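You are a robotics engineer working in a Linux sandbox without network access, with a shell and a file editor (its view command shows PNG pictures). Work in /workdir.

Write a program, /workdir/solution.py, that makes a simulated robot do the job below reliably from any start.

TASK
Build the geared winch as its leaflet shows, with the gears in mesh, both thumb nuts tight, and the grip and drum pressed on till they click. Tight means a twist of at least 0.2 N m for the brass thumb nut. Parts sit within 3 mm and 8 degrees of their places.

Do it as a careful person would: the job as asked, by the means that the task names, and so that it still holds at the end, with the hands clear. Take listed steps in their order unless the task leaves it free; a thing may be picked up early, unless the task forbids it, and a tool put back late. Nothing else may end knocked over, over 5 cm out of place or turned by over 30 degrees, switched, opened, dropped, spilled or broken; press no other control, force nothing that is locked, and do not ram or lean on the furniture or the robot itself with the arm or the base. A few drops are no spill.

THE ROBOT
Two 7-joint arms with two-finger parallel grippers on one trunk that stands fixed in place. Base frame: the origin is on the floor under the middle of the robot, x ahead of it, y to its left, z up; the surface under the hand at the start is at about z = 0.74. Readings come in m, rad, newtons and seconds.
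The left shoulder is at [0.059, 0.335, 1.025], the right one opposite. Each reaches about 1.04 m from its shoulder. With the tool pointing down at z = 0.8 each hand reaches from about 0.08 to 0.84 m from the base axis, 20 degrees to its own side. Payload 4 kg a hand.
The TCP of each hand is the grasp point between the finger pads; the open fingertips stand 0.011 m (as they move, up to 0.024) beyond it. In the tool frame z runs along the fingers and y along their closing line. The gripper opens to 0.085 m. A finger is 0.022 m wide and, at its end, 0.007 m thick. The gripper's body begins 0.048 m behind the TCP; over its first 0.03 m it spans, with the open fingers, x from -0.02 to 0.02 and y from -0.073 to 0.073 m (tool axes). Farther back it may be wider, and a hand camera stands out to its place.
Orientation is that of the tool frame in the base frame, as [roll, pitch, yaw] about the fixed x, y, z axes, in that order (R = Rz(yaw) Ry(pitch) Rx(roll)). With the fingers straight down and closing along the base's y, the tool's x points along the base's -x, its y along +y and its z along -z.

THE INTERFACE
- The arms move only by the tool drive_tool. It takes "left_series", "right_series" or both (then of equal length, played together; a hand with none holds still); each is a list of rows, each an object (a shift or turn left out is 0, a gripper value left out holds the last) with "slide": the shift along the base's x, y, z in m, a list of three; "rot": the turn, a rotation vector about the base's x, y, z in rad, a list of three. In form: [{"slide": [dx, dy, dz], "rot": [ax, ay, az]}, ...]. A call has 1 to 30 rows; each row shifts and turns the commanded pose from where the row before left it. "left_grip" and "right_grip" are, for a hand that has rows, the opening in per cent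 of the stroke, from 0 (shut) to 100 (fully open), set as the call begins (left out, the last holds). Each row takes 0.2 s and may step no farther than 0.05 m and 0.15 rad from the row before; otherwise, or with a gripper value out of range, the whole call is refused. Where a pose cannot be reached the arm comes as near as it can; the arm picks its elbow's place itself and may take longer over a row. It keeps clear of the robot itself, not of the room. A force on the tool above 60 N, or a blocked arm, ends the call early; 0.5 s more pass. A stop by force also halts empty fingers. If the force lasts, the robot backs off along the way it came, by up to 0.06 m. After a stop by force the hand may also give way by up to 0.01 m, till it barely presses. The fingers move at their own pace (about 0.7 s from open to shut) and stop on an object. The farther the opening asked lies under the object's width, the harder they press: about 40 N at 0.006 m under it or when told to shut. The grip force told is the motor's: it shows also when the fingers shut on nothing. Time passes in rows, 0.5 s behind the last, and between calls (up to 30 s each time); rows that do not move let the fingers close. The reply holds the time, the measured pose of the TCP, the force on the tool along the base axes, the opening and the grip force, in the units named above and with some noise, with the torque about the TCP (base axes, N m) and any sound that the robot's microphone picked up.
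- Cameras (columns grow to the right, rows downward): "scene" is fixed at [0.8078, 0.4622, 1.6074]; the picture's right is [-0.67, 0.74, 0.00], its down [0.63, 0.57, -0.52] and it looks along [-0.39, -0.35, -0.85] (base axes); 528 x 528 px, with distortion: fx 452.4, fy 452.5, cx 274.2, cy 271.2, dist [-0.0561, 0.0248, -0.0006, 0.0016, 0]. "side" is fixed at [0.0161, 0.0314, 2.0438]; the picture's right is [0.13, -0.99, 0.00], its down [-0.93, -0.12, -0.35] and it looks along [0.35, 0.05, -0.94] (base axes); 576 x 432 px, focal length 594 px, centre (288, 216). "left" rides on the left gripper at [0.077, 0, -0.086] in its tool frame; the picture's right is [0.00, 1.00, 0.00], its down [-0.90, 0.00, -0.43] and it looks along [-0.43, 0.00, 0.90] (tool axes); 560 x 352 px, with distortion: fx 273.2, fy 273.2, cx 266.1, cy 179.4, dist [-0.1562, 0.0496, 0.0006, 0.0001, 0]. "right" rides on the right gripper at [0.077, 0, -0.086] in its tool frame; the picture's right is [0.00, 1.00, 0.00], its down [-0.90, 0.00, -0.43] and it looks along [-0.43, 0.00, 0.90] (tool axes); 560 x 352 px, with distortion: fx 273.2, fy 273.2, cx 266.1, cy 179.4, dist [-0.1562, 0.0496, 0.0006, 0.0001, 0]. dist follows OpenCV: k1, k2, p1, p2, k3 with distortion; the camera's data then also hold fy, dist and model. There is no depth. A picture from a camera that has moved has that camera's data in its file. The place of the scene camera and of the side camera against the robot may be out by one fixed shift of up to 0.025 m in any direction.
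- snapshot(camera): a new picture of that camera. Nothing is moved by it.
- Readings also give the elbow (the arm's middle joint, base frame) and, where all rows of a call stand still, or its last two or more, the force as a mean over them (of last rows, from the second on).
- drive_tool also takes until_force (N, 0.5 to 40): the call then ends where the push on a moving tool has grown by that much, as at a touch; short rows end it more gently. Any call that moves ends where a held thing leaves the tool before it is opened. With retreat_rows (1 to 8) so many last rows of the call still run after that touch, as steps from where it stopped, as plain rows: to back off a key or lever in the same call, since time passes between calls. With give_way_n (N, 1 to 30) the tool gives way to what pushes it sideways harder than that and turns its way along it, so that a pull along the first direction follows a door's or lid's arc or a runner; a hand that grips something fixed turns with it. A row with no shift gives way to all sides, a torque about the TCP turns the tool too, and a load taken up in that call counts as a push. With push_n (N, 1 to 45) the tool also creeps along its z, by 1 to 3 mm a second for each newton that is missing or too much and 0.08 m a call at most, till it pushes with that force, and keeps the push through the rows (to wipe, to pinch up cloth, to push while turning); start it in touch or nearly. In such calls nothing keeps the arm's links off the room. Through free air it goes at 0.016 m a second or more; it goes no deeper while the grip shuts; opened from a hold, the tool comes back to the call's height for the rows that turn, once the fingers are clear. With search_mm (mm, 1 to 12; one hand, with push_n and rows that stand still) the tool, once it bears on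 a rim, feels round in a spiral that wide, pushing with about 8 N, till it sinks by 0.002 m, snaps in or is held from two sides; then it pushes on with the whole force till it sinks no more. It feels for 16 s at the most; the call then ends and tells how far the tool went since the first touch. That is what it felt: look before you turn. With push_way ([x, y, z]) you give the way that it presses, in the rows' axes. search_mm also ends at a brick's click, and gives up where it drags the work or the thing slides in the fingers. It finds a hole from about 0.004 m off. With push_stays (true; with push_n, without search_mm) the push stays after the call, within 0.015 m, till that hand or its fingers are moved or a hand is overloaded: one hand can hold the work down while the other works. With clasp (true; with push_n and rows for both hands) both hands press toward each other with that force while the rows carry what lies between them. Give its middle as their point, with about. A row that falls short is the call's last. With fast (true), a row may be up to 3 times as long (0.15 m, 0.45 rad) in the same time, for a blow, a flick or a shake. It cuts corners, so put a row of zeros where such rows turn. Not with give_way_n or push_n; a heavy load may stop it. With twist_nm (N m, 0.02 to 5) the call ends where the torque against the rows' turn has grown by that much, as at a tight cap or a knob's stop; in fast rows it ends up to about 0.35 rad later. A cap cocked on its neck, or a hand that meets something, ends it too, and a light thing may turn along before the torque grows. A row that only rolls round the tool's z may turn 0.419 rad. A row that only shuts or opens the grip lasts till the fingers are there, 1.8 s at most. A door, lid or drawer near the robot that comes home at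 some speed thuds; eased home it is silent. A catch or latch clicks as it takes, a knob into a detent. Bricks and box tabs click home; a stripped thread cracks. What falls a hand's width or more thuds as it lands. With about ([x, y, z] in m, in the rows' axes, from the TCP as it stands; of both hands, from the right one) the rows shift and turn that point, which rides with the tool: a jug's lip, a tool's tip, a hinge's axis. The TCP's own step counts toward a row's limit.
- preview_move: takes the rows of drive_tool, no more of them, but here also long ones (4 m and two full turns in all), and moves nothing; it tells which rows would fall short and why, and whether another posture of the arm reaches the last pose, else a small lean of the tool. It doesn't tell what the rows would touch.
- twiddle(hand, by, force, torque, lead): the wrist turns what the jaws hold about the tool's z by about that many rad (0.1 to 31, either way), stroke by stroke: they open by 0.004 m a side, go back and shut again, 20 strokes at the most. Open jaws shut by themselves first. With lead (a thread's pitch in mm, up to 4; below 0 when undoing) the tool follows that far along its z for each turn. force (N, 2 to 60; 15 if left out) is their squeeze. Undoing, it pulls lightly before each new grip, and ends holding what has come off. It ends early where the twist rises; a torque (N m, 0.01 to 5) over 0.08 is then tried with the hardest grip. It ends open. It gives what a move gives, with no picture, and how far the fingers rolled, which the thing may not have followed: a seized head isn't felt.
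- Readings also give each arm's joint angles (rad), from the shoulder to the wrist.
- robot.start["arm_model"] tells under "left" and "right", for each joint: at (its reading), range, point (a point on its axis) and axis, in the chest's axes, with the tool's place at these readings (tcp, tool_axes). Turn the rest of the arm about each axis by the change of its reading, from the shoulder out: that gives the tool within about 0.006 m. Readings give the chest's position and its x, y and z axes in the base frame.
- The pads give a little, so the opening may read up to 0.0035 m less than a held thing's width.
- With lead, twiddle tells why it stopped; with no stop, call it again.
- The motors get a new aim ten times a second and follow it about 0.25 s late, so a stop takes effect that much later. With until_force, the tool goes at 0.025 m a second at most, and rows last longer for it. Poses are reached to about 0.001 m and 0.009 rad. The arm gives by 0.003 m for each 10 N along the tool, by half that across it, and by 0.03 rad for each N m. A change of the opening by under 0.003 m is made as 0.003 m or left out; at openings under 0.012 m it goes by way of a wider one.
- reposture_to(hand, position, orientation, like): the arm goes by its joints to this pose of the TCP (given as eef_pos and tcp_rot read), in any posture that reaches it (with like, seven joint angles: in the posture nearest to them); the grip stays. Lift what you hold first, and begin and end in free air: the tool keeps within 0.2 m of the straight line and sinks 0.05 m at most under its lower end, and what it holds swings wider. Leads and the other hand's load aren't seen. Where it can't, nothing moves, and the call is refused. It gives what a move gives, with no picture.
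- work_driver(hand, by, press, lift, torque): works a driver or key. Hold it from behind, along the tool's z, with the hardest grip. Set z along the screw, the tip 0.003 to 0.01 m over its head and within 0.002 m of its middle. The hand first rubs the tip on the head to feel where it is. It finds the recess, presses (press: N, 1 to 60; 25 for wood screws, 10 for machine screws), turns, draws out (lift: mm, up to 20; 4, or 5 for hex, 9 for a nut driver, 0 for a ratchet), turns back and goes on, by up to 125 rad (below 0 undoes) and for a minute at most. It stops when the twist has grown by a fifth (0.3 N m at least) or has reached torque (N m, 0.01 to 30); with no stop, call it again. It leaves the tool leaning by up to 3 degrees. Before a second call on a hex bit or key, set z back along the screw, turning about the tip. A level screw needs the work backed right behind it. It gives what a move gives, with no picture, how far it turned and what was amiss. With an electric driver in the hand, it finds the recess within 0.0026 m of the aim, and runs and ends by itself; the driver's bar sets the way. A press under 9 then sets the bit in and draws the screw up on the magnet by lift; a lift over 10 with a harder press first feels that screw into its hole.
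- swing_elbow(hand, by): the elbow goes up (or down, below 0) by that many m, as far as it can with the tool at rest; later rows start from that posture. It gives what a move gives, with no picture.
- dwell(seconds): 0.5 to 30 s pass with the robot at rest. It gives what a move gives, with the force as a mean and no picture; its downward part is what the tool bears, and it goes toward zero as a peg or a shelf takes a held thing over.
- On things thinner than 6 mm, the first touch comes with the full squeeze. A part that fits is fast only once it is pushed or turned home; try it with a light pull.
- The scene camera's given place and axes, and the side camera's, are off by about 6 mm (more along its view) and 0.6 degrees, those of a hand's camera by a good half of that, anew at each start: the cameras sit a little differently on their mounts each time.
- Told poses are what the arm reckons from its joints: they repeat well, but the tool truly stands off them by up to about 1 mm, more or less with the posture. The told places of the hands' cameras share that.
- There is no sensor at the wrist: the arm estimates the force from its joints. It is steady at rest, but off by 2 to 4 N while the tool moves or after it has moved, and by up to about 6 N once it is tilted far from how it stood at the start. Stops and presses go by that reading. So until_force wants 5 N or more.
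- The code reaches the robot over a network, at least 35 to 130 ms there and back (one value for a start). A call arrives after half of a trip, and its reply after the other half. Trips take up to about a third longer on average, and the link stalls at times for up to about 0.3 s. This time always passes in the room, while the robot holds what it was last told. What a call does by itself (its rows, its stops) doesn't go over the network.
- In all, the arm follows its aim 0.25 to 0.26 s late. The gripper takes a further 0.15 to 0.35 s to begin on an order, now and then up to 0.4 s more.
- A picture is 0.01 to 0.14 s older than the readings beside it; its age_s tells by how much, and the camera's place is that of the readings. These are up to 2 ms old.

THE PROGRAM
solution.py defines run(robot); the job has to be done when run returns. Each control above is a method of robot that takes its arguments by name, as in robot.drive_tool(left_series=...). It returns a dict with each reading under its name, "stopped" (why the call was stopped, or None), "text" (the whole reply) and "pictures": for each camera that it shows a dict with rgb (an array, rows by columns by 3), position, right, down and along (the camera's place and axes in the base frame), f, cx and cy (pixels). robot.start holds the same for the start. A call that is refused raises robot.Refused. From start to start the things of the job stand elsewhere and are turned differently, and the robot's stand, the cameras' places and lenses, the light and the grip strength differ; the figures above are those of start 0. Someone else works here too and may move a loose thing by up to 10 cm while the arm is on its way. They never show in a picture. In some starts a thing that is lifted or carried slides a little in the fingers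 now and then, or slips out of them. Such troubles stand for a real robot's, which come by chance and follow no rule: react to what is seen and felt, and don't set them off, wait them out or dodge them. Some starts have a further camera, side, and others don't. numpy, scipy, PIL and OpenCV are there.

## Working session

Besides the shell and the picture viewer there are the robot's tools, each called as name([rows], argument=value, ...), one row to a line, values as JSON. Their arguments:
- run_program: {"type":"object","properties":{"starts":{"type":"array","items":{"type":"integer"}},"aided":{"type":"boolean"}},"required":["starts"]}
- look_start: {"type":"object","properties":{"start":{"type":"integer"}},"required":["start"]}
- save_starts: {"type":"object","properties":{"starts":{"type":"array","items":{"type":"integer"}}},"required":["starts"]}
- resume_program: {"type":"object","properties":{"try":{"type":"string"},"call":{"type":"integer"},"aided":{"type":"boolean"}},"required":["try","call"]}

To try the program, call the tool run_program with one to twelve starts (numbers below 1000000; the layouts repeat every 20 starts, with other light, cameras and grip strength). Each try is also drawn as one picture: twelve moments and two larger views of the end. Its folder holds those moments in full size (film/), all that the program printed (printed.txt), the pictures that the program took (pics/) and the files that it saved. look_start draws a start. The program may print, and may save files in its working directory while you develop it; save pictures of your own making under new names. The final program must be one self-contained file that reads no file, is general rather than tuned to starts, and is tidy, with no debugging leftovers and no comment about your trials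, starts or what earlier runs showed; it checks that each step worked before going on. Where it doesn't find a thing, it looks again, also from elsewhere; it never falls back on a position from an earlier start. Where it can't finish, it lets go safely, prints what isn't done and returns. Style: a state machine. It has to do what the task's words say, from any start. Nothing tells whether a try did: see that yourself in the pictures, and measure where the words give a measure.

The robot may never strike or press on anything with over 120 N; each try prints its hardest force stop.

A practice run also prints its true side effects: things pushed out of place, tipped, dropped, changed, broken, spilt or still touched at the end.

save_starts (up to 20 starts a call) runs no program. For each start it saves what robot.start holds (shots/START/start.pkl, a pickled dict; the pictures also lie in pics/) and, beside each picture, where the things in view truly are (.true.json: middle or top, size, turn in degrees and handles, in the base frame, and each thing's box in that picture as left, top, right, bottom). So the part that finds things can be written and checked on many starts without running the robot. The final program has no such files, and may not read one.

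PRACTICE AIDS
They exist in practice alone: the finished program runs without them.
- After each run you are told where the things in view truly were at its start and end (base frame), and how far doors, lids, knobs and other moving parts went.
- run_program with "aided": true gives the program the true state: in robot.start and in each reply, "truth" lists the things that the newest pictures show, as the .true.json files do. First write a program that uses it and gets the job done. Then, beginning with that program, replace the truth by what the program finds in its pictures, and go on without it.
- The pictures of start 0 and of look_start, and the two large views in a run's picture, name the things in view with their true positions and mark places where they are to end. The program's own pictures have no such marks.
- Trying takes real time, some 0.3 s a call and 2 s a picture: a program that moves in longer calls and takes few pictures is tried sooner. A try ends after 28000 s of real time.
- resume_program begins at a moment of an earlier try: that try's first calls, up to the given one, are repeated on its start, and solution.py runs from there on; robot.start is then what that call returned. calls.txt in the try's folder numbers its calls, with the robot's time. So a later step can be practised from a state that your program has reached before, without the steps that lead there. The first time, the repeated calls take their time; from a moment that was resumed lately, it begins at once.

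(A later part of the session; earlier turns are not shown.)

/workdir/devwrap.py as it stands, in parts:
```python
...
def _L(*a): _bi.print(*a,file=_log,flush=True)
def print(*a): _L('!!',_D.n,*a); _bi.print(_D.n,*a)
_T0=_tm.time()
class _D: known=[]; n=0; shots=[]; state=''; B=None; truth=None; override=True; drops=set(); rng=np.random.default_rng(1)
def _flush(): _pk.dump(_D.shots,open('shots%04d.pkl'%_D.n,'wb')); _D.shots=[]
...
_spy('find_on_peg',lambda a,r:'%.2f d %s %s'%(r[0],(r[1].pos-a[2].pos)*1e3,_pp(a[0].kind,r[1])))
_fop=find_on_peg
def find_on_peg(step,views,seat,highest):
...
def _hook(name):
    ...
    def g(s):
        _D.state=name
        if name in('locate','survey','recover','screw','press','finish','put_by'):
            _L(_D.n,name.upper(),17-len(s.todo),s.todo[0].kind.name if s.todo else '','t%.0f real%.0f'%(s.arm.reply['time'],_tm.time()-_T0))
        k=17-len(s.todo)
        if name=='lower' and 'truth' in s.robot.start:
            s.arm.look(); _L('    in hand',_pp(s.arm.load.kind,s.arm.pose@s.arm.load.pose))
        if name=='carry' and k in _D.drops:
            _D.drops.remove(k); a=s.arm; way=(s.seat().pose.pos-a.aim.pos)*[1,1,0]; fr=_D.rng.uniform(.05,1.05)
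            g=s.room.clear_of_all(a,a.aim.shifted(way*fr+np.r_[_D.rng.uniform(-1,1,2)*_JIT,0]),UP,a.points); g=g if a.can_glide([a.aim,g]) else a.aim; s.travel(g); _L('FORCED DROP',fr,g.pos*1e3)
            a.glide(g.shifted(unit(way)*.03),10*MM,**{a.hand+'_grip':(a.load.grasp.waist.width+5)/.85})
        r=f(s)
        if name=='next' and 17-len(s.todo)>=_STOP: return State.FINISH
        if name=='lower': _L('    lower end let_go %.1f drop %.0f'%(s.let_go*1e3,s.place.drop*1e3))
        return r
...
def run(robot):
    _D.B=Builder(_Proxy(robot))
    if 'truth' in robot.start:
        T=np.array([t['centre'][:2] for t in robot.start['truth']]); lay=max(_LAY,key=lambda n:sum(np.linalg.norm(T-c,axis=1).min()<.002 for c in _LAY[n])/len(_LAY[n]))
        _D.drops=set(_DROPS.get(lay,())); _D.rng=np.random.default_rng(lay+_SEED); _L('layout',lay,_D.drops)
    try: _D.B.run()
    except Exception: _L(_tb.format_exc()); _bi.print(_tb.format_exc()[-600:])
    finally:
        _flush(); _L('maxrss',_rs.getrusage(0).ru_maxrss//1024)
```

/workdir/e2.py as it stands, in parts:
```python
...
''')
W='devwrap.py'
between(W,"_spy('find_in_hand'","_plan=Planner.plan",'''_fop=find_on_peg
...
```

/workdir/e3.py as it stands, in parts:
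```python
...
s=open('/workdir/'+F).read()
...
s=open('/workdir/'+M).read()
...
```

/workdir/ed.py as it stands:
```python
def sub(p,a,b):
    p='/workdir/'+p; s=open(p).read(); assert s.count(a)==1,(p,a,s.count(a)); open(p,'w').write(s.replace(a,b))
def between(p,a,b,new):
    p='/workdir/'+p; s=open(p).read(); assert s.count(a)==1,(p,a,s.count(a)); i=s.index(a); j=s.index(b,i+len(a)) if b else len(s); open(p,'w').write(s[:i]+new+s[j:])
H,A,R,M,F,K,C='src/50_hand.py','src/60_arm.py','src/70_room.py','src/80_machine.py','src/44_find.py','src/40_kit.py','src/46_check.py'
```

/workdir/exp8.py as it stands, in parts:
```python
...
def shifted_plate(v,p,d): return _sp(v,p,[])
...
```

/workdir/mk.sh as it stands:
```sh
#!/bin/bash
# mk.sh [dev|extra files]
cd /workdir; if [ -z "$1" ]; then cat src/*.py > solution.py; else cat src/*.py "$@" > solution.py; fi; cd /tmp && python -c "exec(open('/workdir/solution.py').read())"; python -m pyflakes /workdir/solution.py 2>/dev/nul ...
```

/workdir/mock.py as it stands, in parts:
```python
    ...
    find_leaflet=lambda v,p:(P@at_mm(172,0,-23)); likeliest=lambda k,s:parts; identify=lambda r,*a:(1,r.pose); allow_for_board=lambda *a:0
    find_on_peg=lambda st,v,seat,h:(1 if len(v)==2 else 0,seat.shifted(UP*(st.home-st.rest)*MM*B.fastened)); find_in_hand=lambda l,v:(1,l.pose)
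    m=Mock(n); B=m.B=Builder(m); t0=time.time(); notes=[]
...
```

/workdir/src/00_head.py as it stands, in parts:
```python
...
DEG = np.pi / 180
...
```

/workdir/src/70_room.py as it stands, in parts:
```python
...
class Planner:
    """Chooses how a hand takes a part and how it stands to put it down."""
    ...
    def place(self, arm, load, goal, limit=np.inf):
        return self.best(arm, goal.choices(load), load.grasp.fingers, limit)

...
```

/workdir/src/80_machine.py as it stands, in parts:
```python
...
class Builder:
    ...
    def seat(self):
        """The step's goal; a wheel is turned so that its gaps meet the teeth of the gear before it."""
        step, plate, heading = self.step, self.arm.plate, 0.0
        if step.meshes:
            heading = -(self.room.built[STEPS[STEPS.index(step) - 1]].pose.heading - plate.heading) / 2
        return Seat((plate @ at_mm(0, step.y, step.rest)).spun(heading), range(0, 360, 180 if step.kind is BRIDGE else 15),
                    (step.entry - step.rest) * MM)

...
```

```bash
cd /workdir && sed -n '7,$p' runs/019_start100/log.txt | grep -v "identify\|find_leaf\|plan .* None" | cut -c1-175; echo; for s in 101 102; do sed -n '7,$p' runs/019_start$s/log.txt | grep -v "identify\|find_leaf\|pinion\|gear\|nut\|LOCATE\|PUT_BY" | cut -c1-150; done
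```

```text
69 LOCATE 0 bridge t138 real129
    pinpoint 0.2s bridge 1.29 [415.8 115.2 761.5] tilt 0 hd 0.1 err [0.8 0.2 0.5] tilt 0
    plan 0.0s left lean 0 tip [ 0.  0. -6.] open 40 cost 0.10 tooltilt 0
   79 drive l t175 [415.9 115.2 775.3] F [-0.4  1.   0.5] w27.6 left_=0 
84 SURVEY 0 bridge t187 real176
    likeliest 0.0s 13 of 13; 0.77 [481. 123. 762.] err [ 1.4 -2.   9.5] tilt 0
110 LOCATE 0 bridge t238 real227
    pinpoint 0.2s bridge 1.37 [481.1 124.8 752.5] tilt 0 hd 0.0 err [ 1.1 -0.2  0.5] tilt 0
   118 drive l t277 [481.6 122.8 851.7] F [-0.2  1.2 -0.2] w0.0 left_=0 
   120 drive l t290 [482.  125.3 780.1] F [ 1.  -0.9  1.8] w0.0 until=6 stopped in row 27 (left hand): FELT
   121 drive l t293 [470.8 144.5 780. ] F [ 1.3 -2.8  6.9] w0.0 push_=8 
130 LOCATE 0 bridge t309 real300
    pinpoint 0.1s bridge 1.35 [469.5 144.5 752.5] tilt 0 hd 0.2 err [0.5 0.5 0.5] tilt 0
    plan 0.0s left lean 0 tip [0.  0.  1.5] open 40 cost 0.65 tooltilt 0
   140 drive l t332 [469.6 144.4 774. ] F [-0.6 -0.3  2. ] w28.1 left_=0 
145 SURVEY 0 bridge t342 real328
    likeliest 0.0s 13 of 13; 0.77 [489. 111. 762.] err [-0.6  1.   4.5] tilt 21
171 LOCATE 0 bridge t393 real383
    pinpoint 0.3s bridge 1.33 [490.9 109.7 757.4] tilt 20 hd -0.0 err [ 0.9 -0.3  0.4] tilt 21
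    pinpoint 0.5s bridge 1.29 [490.8 109.8 757.7] tilt 20 hd -0.0 err [ 0.8 -0.2  0.7] tilt 21
   185 drive l t449 [489.6 110.9 852. ] F [-0.3 -1.2  0. ] w0.0 left_=0 
   187 drive l t462 [491.8 110.2 787.2] F [ 0.9 -0.3  0.4] w0.0 until=6 stopped in row 24 (left hand): FELT
   188 drive l t465 [470.6 120.2 784.1] F [ 1.2 -2.5  8.2] w0.0 push_=8 
197 LOCATE 0 bridge t481 real461
    pinpoint 0.1s bridge 0.20 [472.  121.2 752.5] tilt 0 hd -1.2 err [ 1.   7.2 -3.5] tilt 8
!! 203 LOCATE: the bridge is not where it was
203 RECOVER 0 bridge t497 real473
210 SURVEY 0 bridge t511 real484
    likeliest 0.0s 13 of 13; 0.28 [471. 115. 762.] err [0.4 1.  5.5] tilt 8
235 LOCATE 0 bridge t572 real540
    pinpoint 0.2s bridge 1.45 [470.8 113.8 756.7] tilt 6 hd -7.3 err [-0.2 -0.2  0.7] tilt 8
    pinpoint 0.3s bridge 1.42 [470.8 113.8 756.5] tilt 7 hd -7.3 err [-0.2 -0.2  0.5] tilt 8
    plan 0.0s right lean 0 tip [0.  0.  1.5] open 40 cost 0.65 tooltilt 7
   251 drive r t638 [468.2 113.8 777.7] F [-1.9  0.9  0.1] w28.1 right=0 
256 SURVEY 0 bridge t651 real594
    likeliest 0.0s 13 of 13; 0.78 [607. 113. 762.] err [-1.6 -2.   9.5] tilt 0
282 LOCATE 0 bridge t708 real644
    pinpoint 0.2s bridge 1.34 [609.4 115.5 752.5] tilt 0 hd 0.1 err [0.4 0.5 0.5] tilt 0
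   289 drive l t739 [607.5 113.3 851.6] F [ 1.2  1.1 -0.1] w0.0 left_=0 
   291 drive l t751 [610.2 115.7 780.1] F [ 0.2 -0.8  0.1] w0.0 until=6 stopped in row 27 (left hand): FELT
   292 drive l t754 [619.  144.4 780.1] F [-0.6  1.   8.4] w0.0 push_=8 
301 LOCATE 0 bridge t769 real711
    pinpoint 0.1s bridge 1.39 [618.2 143.7 752.5] tilt 0 hd 0.4 err [ 1.2 -0.3  0.5] tilt 0
    plan 0.6s left lean 0 tip [ -0.  101.    1.5] open 40 cost 10.61 tooltilt 0
   311 drive l t801 [617.6 244.7 773.5] F [ 0.  -0.5  0.1] w28.1 left_=0 
312 PUT_BY 0 bridge t805 real742
324 LOCATE 0 bridge t832 real768
    pinpoint 0.2s bridge 1.28 [415.3 114.9 761.5] tilt 0 hd -0.1 err [ 0.3 -0.1  0.5] tilt 0
    plan 0.0s left lean 0 tip [ 0.  0. -6.] open 40 cost 0.16 tooltilt 0
   334 drive l t861 [415.6 115.2 775.3] F [-0.1  1.3  0.1] w27.6 left_=0 
335 FINISH 0 bridge t864 real791
   336 drive l t868 [415.7 114.8 775.7] F [ 0.6  0.3 -1.4] w27.6 until=8 stopped in row 16 (left hand): FELT
!! 339 Not done: bridge, axle, axle, axle, axle, short spacer, tall spacer, red pinion, green double gear, blue double gear, yellow output gear, pillar, pillar, thumb nut, thu
maxrss 332

    pinpoint 1.6s drum 0.89 [ 471.6 -241.9  760. ] tilt 180 hd 90.0 
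    pinpoint 3.3s drum 0.87 [ 471.4 -241.8  760. ] tilt 180 hd 90.0 
    plan 1.0s right None
    plan 0.9s left None
    plan 15.8s right lean 60 tip [ 0.8  2.9 10. ] open 46 cost 33.43 tooltilt 60
   88 drive r t247 [ 467.5 -225.2  772.9] F [-1.1  2.   0.9] w33.5 right=0 
   91 reposture_to REFUSED it found no way there; nothing moved [ 460.5 -213.9  900.1] [-0.   0.9 -0.   1.2 -0.4  1.8 -0.4] [ 0.8  0.9  0.   1.7  0.8 
    pinpoint 1.5s drum 0.84 [ 434.7 -203.   765.7] tilt 90 hd 121.4 
    pinpoint 3.0s drum 0.79 [ 434.7 -203.4  765.7] tilt 90 hd 121.3 
    plan 1.1s right lean 50 tip [0. 0. 0.] open 46 cost 4.13 tooltilt 42
   123 drive r t347 [ 432.3 -197.5  782.5] F [-0.2  0.1  1. ] w33.2 right=0 
NOW FLIPPED
    pinpoint 1.5s drum 0.94 [ 485.1 -207.1  760. ] tilt 180 hd 90.0 
    pinpoint 2.9s drum 0.95 [ 485.1 -207.1  760. ] tilt 180 hd 90.0 
    plan 0.9s right None
    plan 0.9s left None
    plan 14.6s right lean 50 tip [3.  5.2 4. ] open 46 cost 35.34 tooltilt 50
   154 drive r t454 [ 479.4 -198.3  780.3] F [-0.5  1.1 -0.2] w0.0 right=0 
!! 156 PICK: the fingers did not get the drum
156 RECOVER 0 drum t457 real456
164 SURVEY 0 drum t472 real467
    likeliest 0.0s 12 of 12; 0.94 [ 531. -287.  760.] ; 0.52 [ 299. -264.  767.] ; 0.52 [307.  87. 767.] ; 0.41 [617. 318. 758.] 
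    plan 0.9s left None
    plan 0.9s right None
    pinpoint 1.5s drum 0.89 [ 530.6 -285.9  760. ] tilt 180 hd -90.0 
    pinpoint 2.8s drum 0.86 [ 530.3 -286.1  760. ] tilt 180 hd 90.0 
    plan 0.8s right None
    plan 0.9s left None
    plan 15.0s right lean 60 tip [ 0.8  2.9 10. ] open 46 cost 33.44 tooltilt 60
   208 drive r t636 [ 525.1 -270.7  772.4] F [-0.9  1.7  0.4] w33.5 right=0 
    pinpoint 1.3s drum 0.82 [ 528.3 -241.2  765.7] tilt 90 hd -5.0 
    pinpoint 2.5s drum 0.80 [ 528.3 -241.3  765.7] tilt 90 hd -5.3 
    plan 0.7s right lean 40 tip [0. 0. 0.] open 46 cost 3.50 tooltilt 50
   239 drive r t727 [ 529.3 -234.3  781. ] F [1.3 1.4 0.8] w34.0 right=0 
HELD UPRIGHT
247 FINISH 0 drum t749 real733
maxrss 307
    plan 3.8s left None
    pinpoint 1.4s red grip 0.83 [ 487.8 -357.4  757. ] tilt 180 hd 90.0 err [-0.2  0.6  0. ] tilt 0
    pinpoint 2.8s red grip 0.83 [ 487.8 -357.5  757. ] tilt 180 hd 90.0 err [-0.2  0.5  0. ] tilt 0
    plan 0.6s right None
    plan 0.6s left None
    plan 9.3s right lean 60 tip [-0.   6.   4.5] open 42 cost 33.85 tooltilt 60
   88 drive r t237 [ 487.7 -344.1  772.4] F [-2.1 -0.3 -1.8] w29.9 right=0 
    plan 1.4s left None
    pinpoint 1.2s red grip 0.72 [ 559.1 -351.5  763.7] tilt 90 hd -57.8 err [ 0.1  0.5 -0.3] tilt 90
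    pinpoint 2.2s red grip 0.74 [ 559.5 -351.5  763.7] tilt 90 hd -55.7 err [ 0.5  0.5 -0.3] tilt 90
    plan 0.6s right lean 50 tip [0. 0. 1.] open 42 cost 3.48 tooltilt 40
   119 drive r t330 [ 562.2 -344.2  782. ] F [ 0.1 -1.9 -0.9] w29.6 right=0 
    plan 3.0s left None
NOW FLIPPED
    pinpoint 1.2s red grip 0.89 [ 553.  -357.4  757. ] tilt 180 hd -90.0 err [-0.  -0.4  0. ] tilt 180
    pinpoint 2.3s red grip 0.93 [ 553.1 -357.5  757. ] tilt 180 hd 90.0 err [ 0.1 -0.5  0. ] tilt 180
    plan 0.6s right None
    plan 0.6s left None
    plan 8.1s right lean 50 tip [0. 3. 6.] open 42 cost 37.34 tooltilt 50
   151 drive r t433 [ 553.3 -342.2  774.4] F [-1.4 -1.5 -1.1] w29.2 right=0 
   156 drive r t453 [ 564.7 -391.5  778.1] F [-0.5 -1.7  3.6] w29.2 until=6 stopped in row 10 (right hand): FELT
    plan 1.3s left None
    pinpoint 1.3s red grip 0.82 [ 569.4 -369.7  763.7] tilt 90 hd 3.8 err [ 0.4  0.3 -0.3] tilt 90
    pinpoint 2.7s red grip 0.71 [ 569.2 -370.5  763.7] tilt 90 hd 3.1 err [ 0.2 -0.5 -0.3] tilt 90
    plan 1.6s right lean 60 tip [-1.5 -2.6  5.5] open 42 cost 4.02 tooltilt 30
   181 drive r t529 [ 565.6 -377.8  781.1] F [-1.2 -1.8  1.7] w29.6 right=0 
HELD UPRIGHT
188 FINISH 0 red grip t549 real552
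maxrss 268
```

```bash
cd /workdir && cat > e1.py <<'EOF'
from ed import *
sub('devwrap.py',"_D.drops=set(_DROPS.get(lay,()));","_D.drops=list(_DROPS.get(lay,())); _D.stop=_STOPS.get(lay,99);")
sub('devwrap.py',">=_STOP:",">=_D.stop:")
sub('devwrap.py',"class _D: known=[];","class _D: stop=99; known=[];")
sub('devwrap.py',"'finish','put_by')","'finish','put_by','drag')")
sub('devwrap.py',"_fop=find_on_peg","_sp0=shifted_plate\ndef shifted_plate(v,p,d):\n    r=_sp0(v,p,d)\n    if r: print('PLATE SHIFTED',(r.pos-p.pos)*1e3,round((r.heading-p.heading)/DEG,1))\n    return r\n_fop=find_on_peg")
sub('devwrap.py',"if name=='carry' and k in _D.drops:","if name=='carry' and k in _D.drops and Planner(s.room).place(s.arm,s.arm.load,s.seat()).tool is not None:")
sub('devwrap.py',"def print(*a): _L('!!',_D.n,*a); _bi.print(_D.n,*a)","def print(*a):\n    _L('!!',_D.n,*a)\n    if str(a[0]).startswith(('Not','The w','FINISH')): _bi.print(_D.n,str(a[0])[:40])")
EOF
PYTHONPATH=. python e1.py && cat > devcfg.py <<'EOF'
_SEED=2; _JIT=0.03
_A=(0,1,2,3,4,4,4,5,5,5,6,6); _B=(6,6,7,7,8,8,9,9,10,10,11,11); _C=(12,12,13,13,14,14,15,15,16,16)
_DROPS={3:_A,4:_B,5:_C,6:_B,7:_C,8:_A,9:_B,10:_C,11:_C,12:_A,13:_B}
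_STOPS={k:7 if v is _A else 12 if v is _B else 99 for k,v in _DROPS.items()}
EOF
sed -i 's/find_on_peg=lambda/shifted_plate=lambda *a:None; find_on_peg=lambda/' mock.py; python mock.py 4 12 2>&1 | tail -5; bash mk.sh devwrap.py devlay.py devcfg.py; (nohup bash -c 'for i in $(seq 1 200); do echo $(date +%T) $(free -m | sed -n 2p) $(ps aux | grep -c python); sleep 30; done' > /tmp/mem.log 2>&1 &)
```

```text
The winch is built.
4 t1178 {'r': 155, 'd': 276, 's': 104} 47s ['green d r c2.0 lean20 tilt6 0s', 'pillar l c5.4 lean50 tilt40 2s']
The winch is built.
12 t1212 {'r': 155, 'd': 278, 's': 106} 40s ['short s l c7.0 lean30 tilt60 2s', 'blue do r c1.9 lean20 tilt6 0s', 'yellow  r c1.6 lean20 tilt6 0s']
```

run_program(starts=[103,104,105,106,107,108,109,110,111,112,113], aided=true)

```text
start 103: the program ran to its end; ended at 2938 s after 1103 calls; force stops 0; side effects: none; picture: runs/020_start103/film.png
truly, at the start (base frame, m): steel axle middle [0.31, 0.281, 0.768], turned -90.0 degrees; steel axle middle [0.31, 0.247, 0.768], turned -90.0 degrees; steel axle middle [0.31, 0.213, 0.768], turned -90.0 degrees; steel axle middle [0.31, 0.179, 0.768], turned -90.0 degrees; short spacer middle [0.233, 0.066, 0.744], turned -127.0 degrees; tall spacer middle [0.429, 0.168, 0.758], turned -159.0 degrees; red drive pinion middle [0.548, -0.317, 0.774], turned 161.0 degrees; green double gear middle [0.543, -0.253, 0.757], turned -105.0 degrees; blue double gear middle [0.408, -0.328, 0.757], turned -65.0 degrees; yellow output gear middle [0.463, -0.224, 0.765], turned 146.0 degrees; bridge pillar middle [0.535, 0.407, 0.754], turned 35.0 degrees; bridge pillar middle [0.52, 0.135, 0.763], turned 92.0 degrees; winch bridge middle [0.315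, 0.015, 0.761], turned -90.0 degrees; brass thumb nut middle [0.282, 0.351, 0.755], turned 57.0 degrees; brass thumb nut middle [0.541, 0.074, 0.755], turned -112.0 degrees; red drive grip middle [0.248, -0.171, 0.757], turned -175.0 degrees
truly, at the end (base frame, m): steel axle middle [0.444, -0.004, 0.771], turned 14.0 degrees; steel axle middle [0.444, 0.033, 0.771], turned -123.0 degrees; steel axle middle [0.444, 0.069, 0.771], turned 110.0 degrees; steel axle middle [0.444, -0.04, 0.771], turned -147.0 degrees; short spacer middle [0.444, -0.004, 0.767], turned -88.0 degrees; tall spacer middle [0.444, -0.04, 0.772], turned 160.0 degrees; red drive pinion middle [0.444, 0.069, 0.788], turned 86.0 degrees; green double gear middle [0.543, -0.253, 0.757], turned -105.0 degrees; blue double gear middle [0.408, -0.328, 0.757], turned -65.0 degrees; yellow output gear middle [0.463, -0.224, 0.765], turned 146.0 degrees; bridge pillar middle [0.535, 0.407, 0.754], turned 35.0 degrees; bridge pillar middle [0.52, 0.135, 0.763], turned 92.0 degrees; winch bridge middle [0.315, 0.015, 0.761], turned -90.0 degrees; brass thumb nut middle [0.282, 0.351, 0.755], turned 57.0 degrees; brass thumb nut middle [0.541, 0.074, 0.755], turned -112.0 degrees; red drive grip middle [0.248, -0.171, 0.757], turned -175.0 degrees
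1103 Not done: green double gear, blue double

start 104: the program ran to its end; ended at 4517 s after 1626 calls; force stops 0; side effects: none; picture: runs/020_start104/film.png
truly, at the start (base frame, m): steel axle middle [0.51, 0.331, 0.768], turned -90.0 degrees; steel axle middle [0.51, 0.297, 0.768], turned -90.0 degrees; steel axle middle [0.51, 0.263, 0.768], turned -90.0 degrees; steel axle middle [0.51, 0.229, 0.768], turned -90.0 degrees; short spacer middle [0.423, 0.388, 0.744], turned 37.0 degrees; tall spacer middle [0.568, 0.212, 0.758], turned 173.0 degrees; red drive pinion middle [0.73, -0.059, 0.774], turned -16.0 degrees; green double gear middle [0.764, -0.203, 0.755], turned -53.0 degrees; blue double gear middle [0.594, -0.243, 0.757], turned -114.0 degrees; yellow output gear middle [0.489, -0.26, 0.765], turned 152.0 degrees; bridge pillar middle [0.774, 0.055, 0.749], turned 89.0 degrees; bridge pillar middle [0.754, 0.161, 0.763], turned 18.0 degrees; winch bridge middle [0.515, 0.065, 0.761], turned -90.0 degrees; brass thumb nut middle [0.575, 0.457, 0.748], turned 74.0 degrees; brass thumb nut middle [0.787, 0.362, 0.746], turned -35.0 degrees; red drive grip middle [0.466, -0.052, 0.757], turned 0.0 degrees
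truly, at the end (base frame, m): steel axle middle [0.642, 0.012, 0.777], turned 79.0 degrees; steel axle middle [0.645, 0.048, 0.771], turned 90.0 degrees; steel axle middle [0.645, 0.084, 0.771], turned 90.0 degrees; steel axle middle [0.645, 0.121, 0.771], turned 91.0 degrees; short spacer middle [0.645, 0.047, 0.767], turned -68.0 degrees; tall spacer middle [0.643, 0.011, 0.773], turned 172.0 degrees; red drive pinion middle [0.645, 0.121, 0.788], turned 29.0 degrees; green double gear middle [0.645, 0.084, 0.771], turned -44.0 degrees; blue double gear middle [0.645, 0.048, 0.78], turned 143.0 degrees; yellow output gear middle [0.63, 0.014, 0.805], turned -131.0 degrees; bridge pillar middle [0.645, -0.034, 0.777], turned 169.0 degrees; bridge pillar middle [0.644, 0.166, 0.777], turned -36.0 degrees; winch bridge middle [0.515, 0.065, 0.761], turned -90.0 degrees; brass thumb nut middle [0.575, 0.457, 0.748], turned 74.0 degrees; brass thumb nut middle [0.787, 0.362, 0.746], turned -35.0 degrees; red drive grip middle [0.466, -0.052, 0.757], turned 0.0 degrees
1626 Not done: bridge, thumb nut, thumb nut,

start 105: the program ran to its end; ended at 4232 s after 1584 calls; force stops 0; side effects: none; picture: runs/020_start105/film.png
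truly, at the start (base frame, m): steel axle middle [0.41, 0.331, 0.768], turned -90.0 degrees; steel axle middle [0.41, 0.297, 0.768], turned -90.0 degrees; steel axle middle [0.41, 0.263, 0.768], turned -90.0 degrees; steel axle middle [0.41, 0.229, 0.768], turned -90.0 degrees; short spacer middle [0.379, 0.368, 0.753], turned -154.0 degrees; tall spacer middle [0.472, 0.416, 0.758], turned -179.0 degrees; red drive pinion middle [0.651, 0.0, 0.774], turned -180.0 degrees; green double gear middle [0.646, -0.263, 0.757], turned -38.0 degrees; blue double gear middle [0.375, -0.209, 0.757], turned -160.0 degrees; yellow output gear middle [0.475, -0.108, 0.765], turned 87.0 degrees; bridge pillar middle [0.666, 0.409, 0.754], turned 13.0 degrees; bridge pillar middle [0.647, 0.279, 0.763], turned -47.0 degrees; winch bridge middle [0.415, 0.065, 0.761], turned -90.0 degrees; brass thumb nut middle [0.471, 0.114, 0.755], turned 178.0 degrees; brass thumb nut middle [0.654, 0.096, 0.755], turned 108.0 degrees; red drive grip middle [0.513, -0.206, 0.757], turned -85.0 degrees
truly, at the end (base frame, m): steel axle middle [0.545, 0.01, 0.771], turned 92.0 degrees; steel axle middle [0.545, 0.047, 0.771], turned 101.0 degrees; steel axle middle [0.545, 0.083, 0.771], turned 89.0 degrees; short spacer middle [0.545, 0.047, 0.767], turned 117.0 degrees; tall spacer middle [0.545, 0.01, 0.772], turned -179.0 degrees; red drive pinion middle [0.545, 0.12, 0.788], turned 179.0 degrees; green double gear middle [0.545, 0.083, 0.771], turned 45.0 degrees; blue double gear middle [0.545, 0.047, 0.78], turned -156.0 degrees; yellow output gear middle [0.545, 0.01, 0.797], turned 91.0 degrees; bridge pillar middle [0.544, -0.035, 0.777], turned 14.0 degrees; bridge pillar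 middle [0.546, 0.165, 0.777], turned -54.0 degrees; winch bridge middle [0.545, 0.065, 0.795], turned -90.0 degrees; brass thumb nut middle [0.545, -0.035, 0.805], turned -2.0 degrees; brass thumb nut middle [0.545, 0.165, 0.805], turned 89.0 degrees; red drive grip middle [0.545, 0.12, 0.813], turned -75.0 degrees; yellow winding drum middle [0.7, 0.035, 0.751], turned 25.0 degrees
1584 Not done: drum

start 106: the program ran to its end; ended at 3312 s after 1237 calls; force stops 1, the hardest at 60 N; side effects: none; picture: runs/020_start106/film.png
truly, at the start (base frame, m): steel axle middle [0.46, 0.331, 0.768], turned -90.0 degrees; steel axle middle [0.46, 0.297, 0.768], turned -90.0 degrees; steel axle middle [0.46, 0.263, 0.768], turned -90.0 degrees; steel axle middle [0.46, 0.229, 0.768], turned -90.0 degrees; short spacer middle [0.592, 0.297, 0.753], turned 51.0 degrees; tall spacer middle [0.426, 0.055, 0.758], turned -41.0 degrees; red drive pinion middle [0.644, -0.258, 0.774], turned 57.0 degrees; green double gear middle [0.679, -0.132, 0.757], turned 87.0 degrees; blue double gear middle [0.585, -0.137, 0.757], turned -36.0 degrees; yellow output gear middle [0.487, -0.27, 0.765], turned -46.0 degrees; bridge pillar middle [0.644, 0.456, 0.754], turned 36.0 degrees; bridge pillar middle [0.665, 0.283, 0.763], turned -70.0 degrees; winch bridge middle [0.465, 0.065, 0.761], turned -90.0 degrees; brass thumb nut middle [0.594, 0.363, 0.755], turned 77.0 degrees; brass thumb nut middle [0.7, 0.205, 0.755], turned 77.0 degrees; red drive grip middle [0.389, -0.161, 0.755], turned 60.0 degrees
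truly, at the end (base frame, m): steel axle middle [0.595, 0.047, 0.771], turned -92.0 degrees; steel axle middle [0.595, 0.084, 0.771], turned -93.0 degrees; short spacer middle [0.595, 0.047, 0.767], turned 51.0 degrees; tall spacer middle [0.595, 0.01, 0.772], turned 40.0 degrees; red drive pinion middle [0.595, 0.121, 0.788], turned 35.0 degrees; green double gear middle [0.595, 0.084, 0.771], turned 147.0 degrees; blue double gear middle [0.595, 0.047, 0.78], turned 78.0 degrees; yellow output gear middle [0.595, 0.01, 0.797], turned -9.0 degrees; bridge pillar middle [0.595, -0.035, 0.777], turned -174.0 degrees; bridge pillar middle [0.595, 0.166, 0.777], turned -54.0 degrees; winch bridge middle [0.465, 0.065, 0.761], turned -90.0 degrees; brass thumb nut middle [0.594, 0.363, 0.755], turned 77.0 degrees; brass thumb nut middle [0.7, 0.205, 0.755], turned 77.0 degrees; red drive grip middle [0.389, -0.161, 0.754], turned 59.0 degrees; yellow winding drum middle [0.4, 0.003, 0.76], turned -26.0 degrees
1237 Not done: bridge, thumb nut, thumb nut,

start 107: the program ran to its end; ended at 4001 s after 1426 calls; force stops 0; side effects: none; picture: runs/020_start107/film.png
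truly, at the start (base frame, m): steel axle middle [0.36, 0.231, 0.768], turned -90.0 degrees; steel axle middle [0.36, 0.197, 0.768], turned -90.0 degrees; steel axle middle [0.36, 0.163, 0.768], turned -90.0 degrees; steel axle middle [0.36, 0.129, 0.768], turned -90.0 degrees; short spacer middle [0.405, 0.134, 0.753], turned 29.0 degrees; tall spacer middle [0.407, 0.362, 0.748], turned -180.0 degrees; red drive pinion middle [0.518, -0.338, 0.774], turned 122.0 degrees; green double gear middle [0.59, -0.299, 0.757], turned -56.0 degrees; blue double gear middle [0.377, -0.215, 0.757], turned 81.0 degrees; yellow output gear middle [0.289, -0.27, 0.764], turned 158.0 degrees; bridge pillar middle [0.588, 0.325, 0.763], turned -165.0 degrees; bridge pillar middle [0.6, 0.275, 0.763], turned -80.0 degrees; winch bridge middle [0.365, -0.035, 0.761], turned -90.0 degrees; brass thumb nut middle [0.478, 0.111, 0.755], turned -109.0 degrees; brass thumb nut middle [0.595, 0.204, 0.755], turned -174.0 degrees; red drive grip middle [0.303, -0.09, 0.757], turned -102.0 degrees
truly, at the end (base frame, m): short spacer middle [0.496, -0.053, 0.767], turned 92.0 degrees; tall spacer middle [0.496, -0.089, 0.772], turned 124.0 degrees; red drive pinion middle [0.496, 0.02, 0.788], turned -162.0 degrees; green double gear middle [0.496, -0.016, 0.771], turned -37.0 degrees; blue double gear middle [0.496, -0.053, 0.78], turned 82.0 degrees; yellow output gear middle [0.496, -0.089, 0.797], turned -58.0 degrees; bridge pillar middle [0.495, -0.135, 0.777], turned -165.0 degrees; bridge pillar middle [0.496, 0.066, 0.777], turned -77.0 degrees; winch bridge middle [0.495, -0.034, 0.795], turned -90.0 degrees; brass thumb nut middle [0.495, 0.066, 0.805], turned 132.0 degrees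; brass thumb nut middle [0.496, -0.134, 0.805], turned 35.0 degrees; red drive grip middle [0.496, 0.02, 0.813], turned 66.0 degrees; yellow winding drum middle [0.496, -0.089, 0.816], turned 164.0 degrees
1426 The winch is built.

start 108: the program ran to its end; ended at 4915 s after 1690 calls; force stops 0; side effects: none; picture: runs/020_start108/film.png
truly, at the start (base frame, m): steel axle middle [0.46, 0.281, 0.768], turned -90.0 degrees; steel axle middle [0.46, 0.247, 0.768], turned -90.0 degrees; steel axle middle [0.46, 0.213, 0.768], turned -90.0 degrees; steel axle middle [0.46, 0.179, 0.768], turned -90.0 degrees; short spacer middle [0.412, 0.251, 0.753], turned -54.0 degrees; tall spacer middle [0.387, 0.064, 0.749], turned -96.0 degrees; red drive pinion middle [0.689, -0.091, 0.774], turned 144.0 degrees; green double gear middle [0.708, -0.302, 0.757], turned -51.0 degrees; blue double gear middle [0.379, -0.136, 0.754], turned 118.0 degrees; yellow output gear middle [0.571, -0.264, 0.765], turned -95.0 degrees; bridge pillar middle [0.704, 0.084, 0.763], turned 77.0 degrees; bridge pillar middle [0.676, 0.183, 0.763], turned 14.0 degrees; winch bridge middle [0.465, 0.015, 0.761], turned -90.0 degrees; brass thumb nut middle [0.576, 0.217, 0.755], turned -63.0 degrees; brass thumb nut middle [0.682, 0.409, 0.746], turned 6.0 degrees; red drive grip middle [0.498, -0.265, 0.757], turned -19.0 degrees
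truly, at the end (base frame, m): steel axle middle [0.594, -0.004, 0.771], turned -78.0 degrees; steel axle middle [0.594, 0.033, 0.771], turned -90.0 degrees; steel axle middle [0.594, -0.04, 0.771], turned -130.0 degrees; steel axle middle [0.594, 0.069, 0.771], turned -67.0 degrees; short spacer middle [0.594, -0.004, 0.767], turned 44.0 degrees; tall spacer middle [0.594, -0.04, 0.772], turned -128.0 degrees; red drive pinion middle [0.594, 0.069, 0.788], turned 28.0 degrees; green double gear middle [0.709, -0.302, 0.757], turned -51.0 degrees; blue double gear middle [0.379, -0.136, 0.754], turned 118.0 degrees; yellow output gear middle [0.571, -0.264, 0.765], turned -95.0 degrees; bridge pillar middle [0.704, 0.084, 0.763], turned 77.0 degrees; bridge pillar middle [0.676, 0.183, 0.763], turned 14.0 degrees; winch bridge middle [0.465, 0.015, 0.761], turned -90.0 degrees; brass thumb nut middle [0.576, 0.217, 0.755], turned -63.0 degrees; brass thumb nut middle [0.682, 0.409, 0.746], turned 6.0 degrees; red drive grip middle [0.498, -0.265, 0.757], turned -19.0 degrees
1690 Not done: green double gear, blue double

start 109: the program ran to its end; ended at 3219 s after 1186 calls; force stops 0; side effects: none; picture: runs/020_start109/film.png
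truly, at the start (base frame, m): steel axle middle [0.36, 0.181, 0.768], turned -90.0 degrees; steel axle middle [0.36, 0.147, 0.768], turned -90.0 degrees; steel axle middle [0.36, 0.113, 0.768], turned -90.0 degrees; steel axle middle [0.36, 0.079, 0.768], turned -90.0 degrees; short spacer middle [0.305, 0.236, 0.753], turned 33.0 degrees; tall spacer middle [0.503, 0.254, 0.758], turned 11.0 degrees; red drive pinion middle [0.573, -0.123, 0.774], turned 36.0 degrees; green double gear middle [0.518, -0.37, 0.757], turned -48.0 degrees; blue double gear middle [0.333, -0.38, 0.757], turned -35.0 degrees; yellow output gear middle [0.288, -0.118, 0.764], turned 32.0 degrees; bridge pillar middle [0.574, 0.093, 0.763], turned -131.0 degrees; bridge pillar middle [0.527, 0.312, 0.749], turned 1.0 degrees; winch bridge middle [0.365, -0.085, 0.761], turned -90.0 degrees; brass thumb nut middle [0.285, 0.162, 0.749], turned -24.0 degrees; brass thumb nut middle [0.525, 0.138, 0.755], turned -121.0 degrees; red drive grip middle [0.417, 0.009, 0.757], turned -107.0 degrees
truly, at the end (base frame, m): steel axle middle [0.495, -0.103, 0.771], turned -91.0 degrees; steel axle middle [0.495, -0.067, 0.771], turned -90.0 degrees; short spacer middle [0.495, -0.103, 0.767], turned 31.0 degrees; tall spacer middle [0.495, -0.14, 0.772], turned 14.0 degrees; red drive pinion middle [0.495, -0.03, 0.788], turned -60.0 degrees; green double gear middle [0.495, -0.067, 0.771], turned 75.0 degrees; blue double gear middle [0.495, -0.103, 0.78], turned -99.0 degrees; yellow output gear middle [0.495, -0.14, 0.797], turned -12.0 degrees; bridge pillar middle [0.495, 0.015, 0.777], turned 144.0 degrees; bridge pillar middle [0.495, -0.185, 0.777], turned -145.0 degrees; winch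 bridge middle [0.363, -0.085, 0.761], turned -91.0 degrees; brass thumb nut middle [0.285, 0.162, 0.749], turned -24.0 degrees; brass thumb nut middle [0.525, 0.138, 0.755], turned -121.0 degrees; red drive grip middle [0.417, 0.009, 0.757], turned -107.0 degrees; yellow winding drum middle [0.509, -0.445, 0.76], turned -105.0 degrees; winch parts board middle [0.45, -0.085, 0.751], turned -90.0 degrees
1186 Not done: bridge, thumb nut, thumb nut,

start 110: the program ran to its end; ended at 4139 s after 1428 calls; force stops 0; side effects: none; picture: runs/020_start110/film.png
truly, at the start (base frame, m): steel axle middle [0.41, 0.181, 0.768], turned -90.0 degrees; steel axle middle [0.41, 0.147, 0.768], turned -90.0 degrees; steel axle middle [0.41, 0.113, 0.768], turned -90.0 degrees; steel axle middle [0.41, 0.079, 0.768], turned -90.0 degrees; short spacer middle [0.367, 0.022, 0.753], turned -21.0 degrees; tall spacer middle [0.539, 0.261, 0.758], turned 67.0 degrees; red drive pinion middle [0.633, -0.164, 0.774], turned -60.0 degrees; green double gear middle [0.592, -0.439, 0.757], turned 163.0 degrees; blue double gear middle [0.377, -0.279, 0.757], turned -109.0 degrees; yellow output gear middle [0.472, -0.299, 0.765], turned -46.0 degrees; bridge pillar middle [0.674, 0.18, 0.749], turned 82.0 degrees; bridge pillar middle [0.619, 0.309, 0.754], turned -47.0 degrees; winch bridge middle [0.415, -0.085, 0.761], turned -90.0 degrees; brass thumb nut middle [0.472, 0.263, 0.755], turned 167.0 degrees; brass thumb nut middle [0.652, 0.257, 0.755], turned 28.0 degrees; red drive grip middle [0.527, -0.418, 0.757], turned -110.0 degrees
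truly, at the end (base frame, m): steel axle middle [0.546, -0.139, 0.771], turned -79.0 degrees; steel axle middle [0.546, -0.103, 0.771], turned -89.0 degrees; steel axle middle [0.545, -0.066, 0.771], turned -91.0 degrees; steel axle middle [0.546, -0.03, 0.771], turned -78.0 degrees; short spacer middle [0.546, -0.103, 0.767], turned -111.0 degrees; tall spacer middle [0.546, -0.139, 0.772], turned 64.0 degrees; red drive pinion middle [0.546, -0.03, 0.788], turned -62.0 degrees; green double gear middle [0.545, -0.066, 0.771], turned 162.0 degrees; blue double gear middle [0.546, -0.103, 0.78], turned -105.0 degrees; yellow output gear middle [0.547, -0.139, 0.797], turned -54.0 degrees; bridge pillar middle [0.545, 0.016, 0.777], turned -1.0 degrees; winch bridge middle [0.614, -0.082, 0.752], turned -91.0 degrees; brass thumb nut middle [0.545, 0.015, 0.805], turned 1.0 degrees; brass thumb nut middle [0.546, -0.185, 0.805], turned 49.0 degrees; red drive grip middle [0.546, -0.03, 0.813], turned -22.0 degrees; yellow winding drum middle [0.547, -0.139, 0.816], turned -143.0 degrees
1428 The winch is built.

start 111: the program ran to its end; ended at 3431 s after 1201 calls; force stops 0; side effects: none; picture: runs/020_start111/film.png
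truly, at the start (base frame, m): steel axle middle [0.31, 0.181, 0.768], turned -90.0 degrees; steel axle middle [0.31, 0.147, 0.768], turned -90.0 degrees; steel axle middle [0.31, 0.113, 0.768], turned -90.0 degrees; steel axle middle [0.31, 0.079, 0.768], turned -90.0 degrees; short spacer middle [0.411, 0.219, 0.753], turned -158.0 degrees; tall spacer middle [0.343, 0.101, 0.758], turned -14.0 degrees; red drive pinion middle [0.516, -0.223, 0.774], turned 94.0 degrees; green double gear middle [0.61, -0.368, 0.748], turned -10.0 degrees; blue double gear middle [0.381, -0.266, 0.757], turned 25.0 degrees; yellow output gear middle [0.226, -0.08, 0.761], turned -47.0 degrees; bridge pillar middle [0.5, 0.136, 0.763], turned -153.0 degrees; bridge pillar middle [0.532, 0.065, 0.763], turned -151.0 degrees; winch bridge middle [0.315, -0.085, 0.761], turned -90.0 degrees; brass thumb nut middle [0.397, 0.308, 0.752], turned -179.0 degrees; brass thumb nut middle [0.516, 0.192, 0.755], turned 149.0 degrees; red drive grip middle [0.454, -0.32, 0.757], turned 121.0 degrees
truly, at the end (base frame, m): steel axle middle [0.445, -0.139, 0.771], turned 122.0 degrees; steel axle middle [0.445, -0.103, 0.771], turned 90.0 degrees; steel axle middle [0.445, -0.066, 0.771], turned 90.0 degrees; steel axle middle [0.445, -0.029, 0.771], turned 90.0 degrees; short spacer middle [0.445, -0.103, 0.767], turned -157.0 degrees; tall spacer middle [0.445, -0.139, 0.772], turned -105.0 degrees; red drive pinion middle [0.445, -0.029, 0.788], turned 90.0 degrees; green double gear middle [0.445, -0.066, 0.771], turned -15.0 degrees; blue double gear middle [0.446, -0.103, 0.78], turned 11.0 degrees; yellow output gear middle [0.446, -0.139, 0.797], turned -157.0 degrees; bridge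 pillar middle [0.446, -0.185, 0.777], turned -153.0 degrees; bridge pillar middle [0.445, 0.016, 0.777], turned -151.0 degrees; winch bridge middle [0.445, -0.085, 0.795], turned -90.0 degrees; brass thumb nut middle [0.446, -0.184, 0.805], turned 135.0 degrees; brass thumb nut middle [0.445, 0.016, 0.805], turned 151.0 degrees; red drive grip middle [0.445, -0.029, 0.813], turned 72.0 degrees
1201 The winch is built.

start 112: the program ran to its end; ended at 2624 s after 952 calls; force stops 0; side effects: none; picture: runs/020_start112/film.png
truly, at the start (base frame, m): steel axle middle [0.46, 0.181, 0.768], turned -90.0 degrees; steel axle middle [0.46, 0.147, 0.768], turned -90.0 degrees; steel axle middle [0.46, 0.113, 0.768], turned -90.0 degrees; steel axle middle [0.46, 0.079, 0.768], turned -90.0 degrees; short spacer middle [0.503, 0.31, 0.748], turned 180.0 degrees; tall spacer middle [0.403, 0.247, 0.758], turned 131.0 degrees; red drive pinion middle [0.673, -0.199, 0.774], turned 82.0 degrees; green double gear middle [0.722, -0.375, 0.754], turned -115.0 degrees; blue double gear middle [0.387, -0.288, 0.755], turned -95.0 degrees; yellow output gear middle [0.379, -0.387, 0.761], turned -125.0 degrees; bridge pillar middle [0.679, 0.127, 0.763], turned 74.0 degrees; bridge pillar middle [0.667, -0.069, 0.763], turned -31.0 degrees; winch bridge middle [0.465, -0.085, 0.761], turned -90.0 degrees; brass thumb nut middle [0.398, 0.075, 0.755], turned -135.0 degrees; brass thumb nut middle [0.7, 0.177, 0.755], turned -147.0 degrees; red drive grip middle [0.41, -0.019, 0.757], turned 19.0 degrees
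truly, at the end (base frame, m): steel axle middle [0.596, -0.14, 0.771], turned -120.0 degrees; steel axle middle [0.595, -0.103, 0.771], turned -40.0 degrees; steel axle middle [0.595, -0.067, 0.771], turned 79.0 degrees; steel axle middle [0.595, -0.03, 0.771], turned -29.0 degrees; short spacer middle [0.595, -0.104, 0.767], turned 25.0 degrees; tall spacer middle [0.595, -0.14, 0.772], turned 68.0 degrees; red drive pinion middle [0.595, -0.03, 0.788], turned 28.0 degrees; green double gear middle [0.722, -0.375, 0.754], turned -115.0 degrees; blue double gear middle [0.387, -0.288, 0.755], turned -95.0 degrees; yellow output gear middle [0.378, -0.387, 0.761], turned -125.0 degrees; bridge pillar middle [0.679, 0.127, 0.763], turned 74.0 degrees; bridge pillar middle [0.667, -0.069, 0.763], turned -31.0 degrees; winch bridge middle [0.465, -0.085, 0.761], turned -90.0 degrees; brass thumb nut middle [0.398, 0.075, 0.755], turned -135.0 degrees; brass thumb nut middle [0.7, 0.177, 0.755], turned -147.0 degrees; red drive grip middle [0.41, -0.019, 0.757], turned 19.0 degrees
952 Not done: green double gear, blue double

start 113: the program ran to its end; ended at 2702 s after 1069 calls; force stops 0; side effects: none; picture: runs/020_start113/film.png
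truly, at the start (base frame, m): steel axle middle [0.46, 0.231, 0.768], turned -90.0 degrees; steel axle middle [0.46, 0.197, 0.768], turned -90.0 degrees; steel axle middle [0.46, 0.163, 0.768], turned -90.0 degrees; steel axle middle [0.46, 0.129, 0.768], turned -90.0 degrees; short spacer middle [0.513, 0.085, 0.753], turned -104.0 degrees; tall spacer middle [0.415, 0.277, 0.758], turned -24.0 degrees; red drive pinion middle [0.697, 0.022, 0.774], turned -89.0 degrees; green double gear middle [0.678, -0.209, 0.757], turned 142.0 degrees; blue double gear middle [0.522, -0.344, 0.757], turned 76.0 degrees; yellow output gear middle [0.612, -0.333, 0.765], turned 106.0 degrees; bridge pillar middle [0.646, 0.246, 0.763], turned -92.0 degrees; bridge pillar middle [0.667, 0.06, 0.763], turned -99.0 degrees; winch bridge middle [0.465, -0.035, 0.761], turned -90.0 degrees; brass thumb nut middle [0.532, 0.342, 0.755], turned -74.0 degrees; brass thumb nut middle [0.697, 0.24, 0.755], turned -104.0 degrees; red drive grip middle [0.399, 0.003, 0.757], turned -86.0 degrees
truly, at the end (base frame, m): steel axle middle [0.595, -0.09, 0.771], turned 92.0 degrees; steel axle middle [0.595, -0.053, 0.771], turned 88.0 degrees; steel axle middle [0.595, -0.016, 0.771], turned 98.0 degrees; steel axle middle [0.595, 0.021, 0.771], turned 90.0 degrees; short spacer middle [0.595, -0.053, 0.767], turned -114.0 degrees; tall spacer middle [0.595, -0.09, 0.772], turned -23.0 degrees; red drive pinion middle [0.595, 0.021, 0.788], turned -18.0 degrees; green double gear middle [0.595, -0.016, 0.771], turned -157.0 degrees; blue double gear middle [0.595, -0.053, 0.78], turned -160.0 degrees; yellow output gear middle [0.595, -0.09, 0.797], turned 81.0 degrees; bridge pillar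 middle [0.595, -0.134, 0.777], turned -144.0 degrees; bridge pillar middle [0.595, 0.066, 0.777], turned -93.0 degrees; winch bridge middle [0.465, -0.035, 0.761], turned -90.0 degrees; brass thumb nut middle [0.532, 0.342, 0.755], turned -74.0 degrees; brass thumb nut middle [0.697, 0.241, 0.755], turned -104.0 degrees; red drive grip middle [0.399, 0.003, 0.757], turned -86.0 degrees
1069 Not done: bridge, thumb nut, thumb nut,
```

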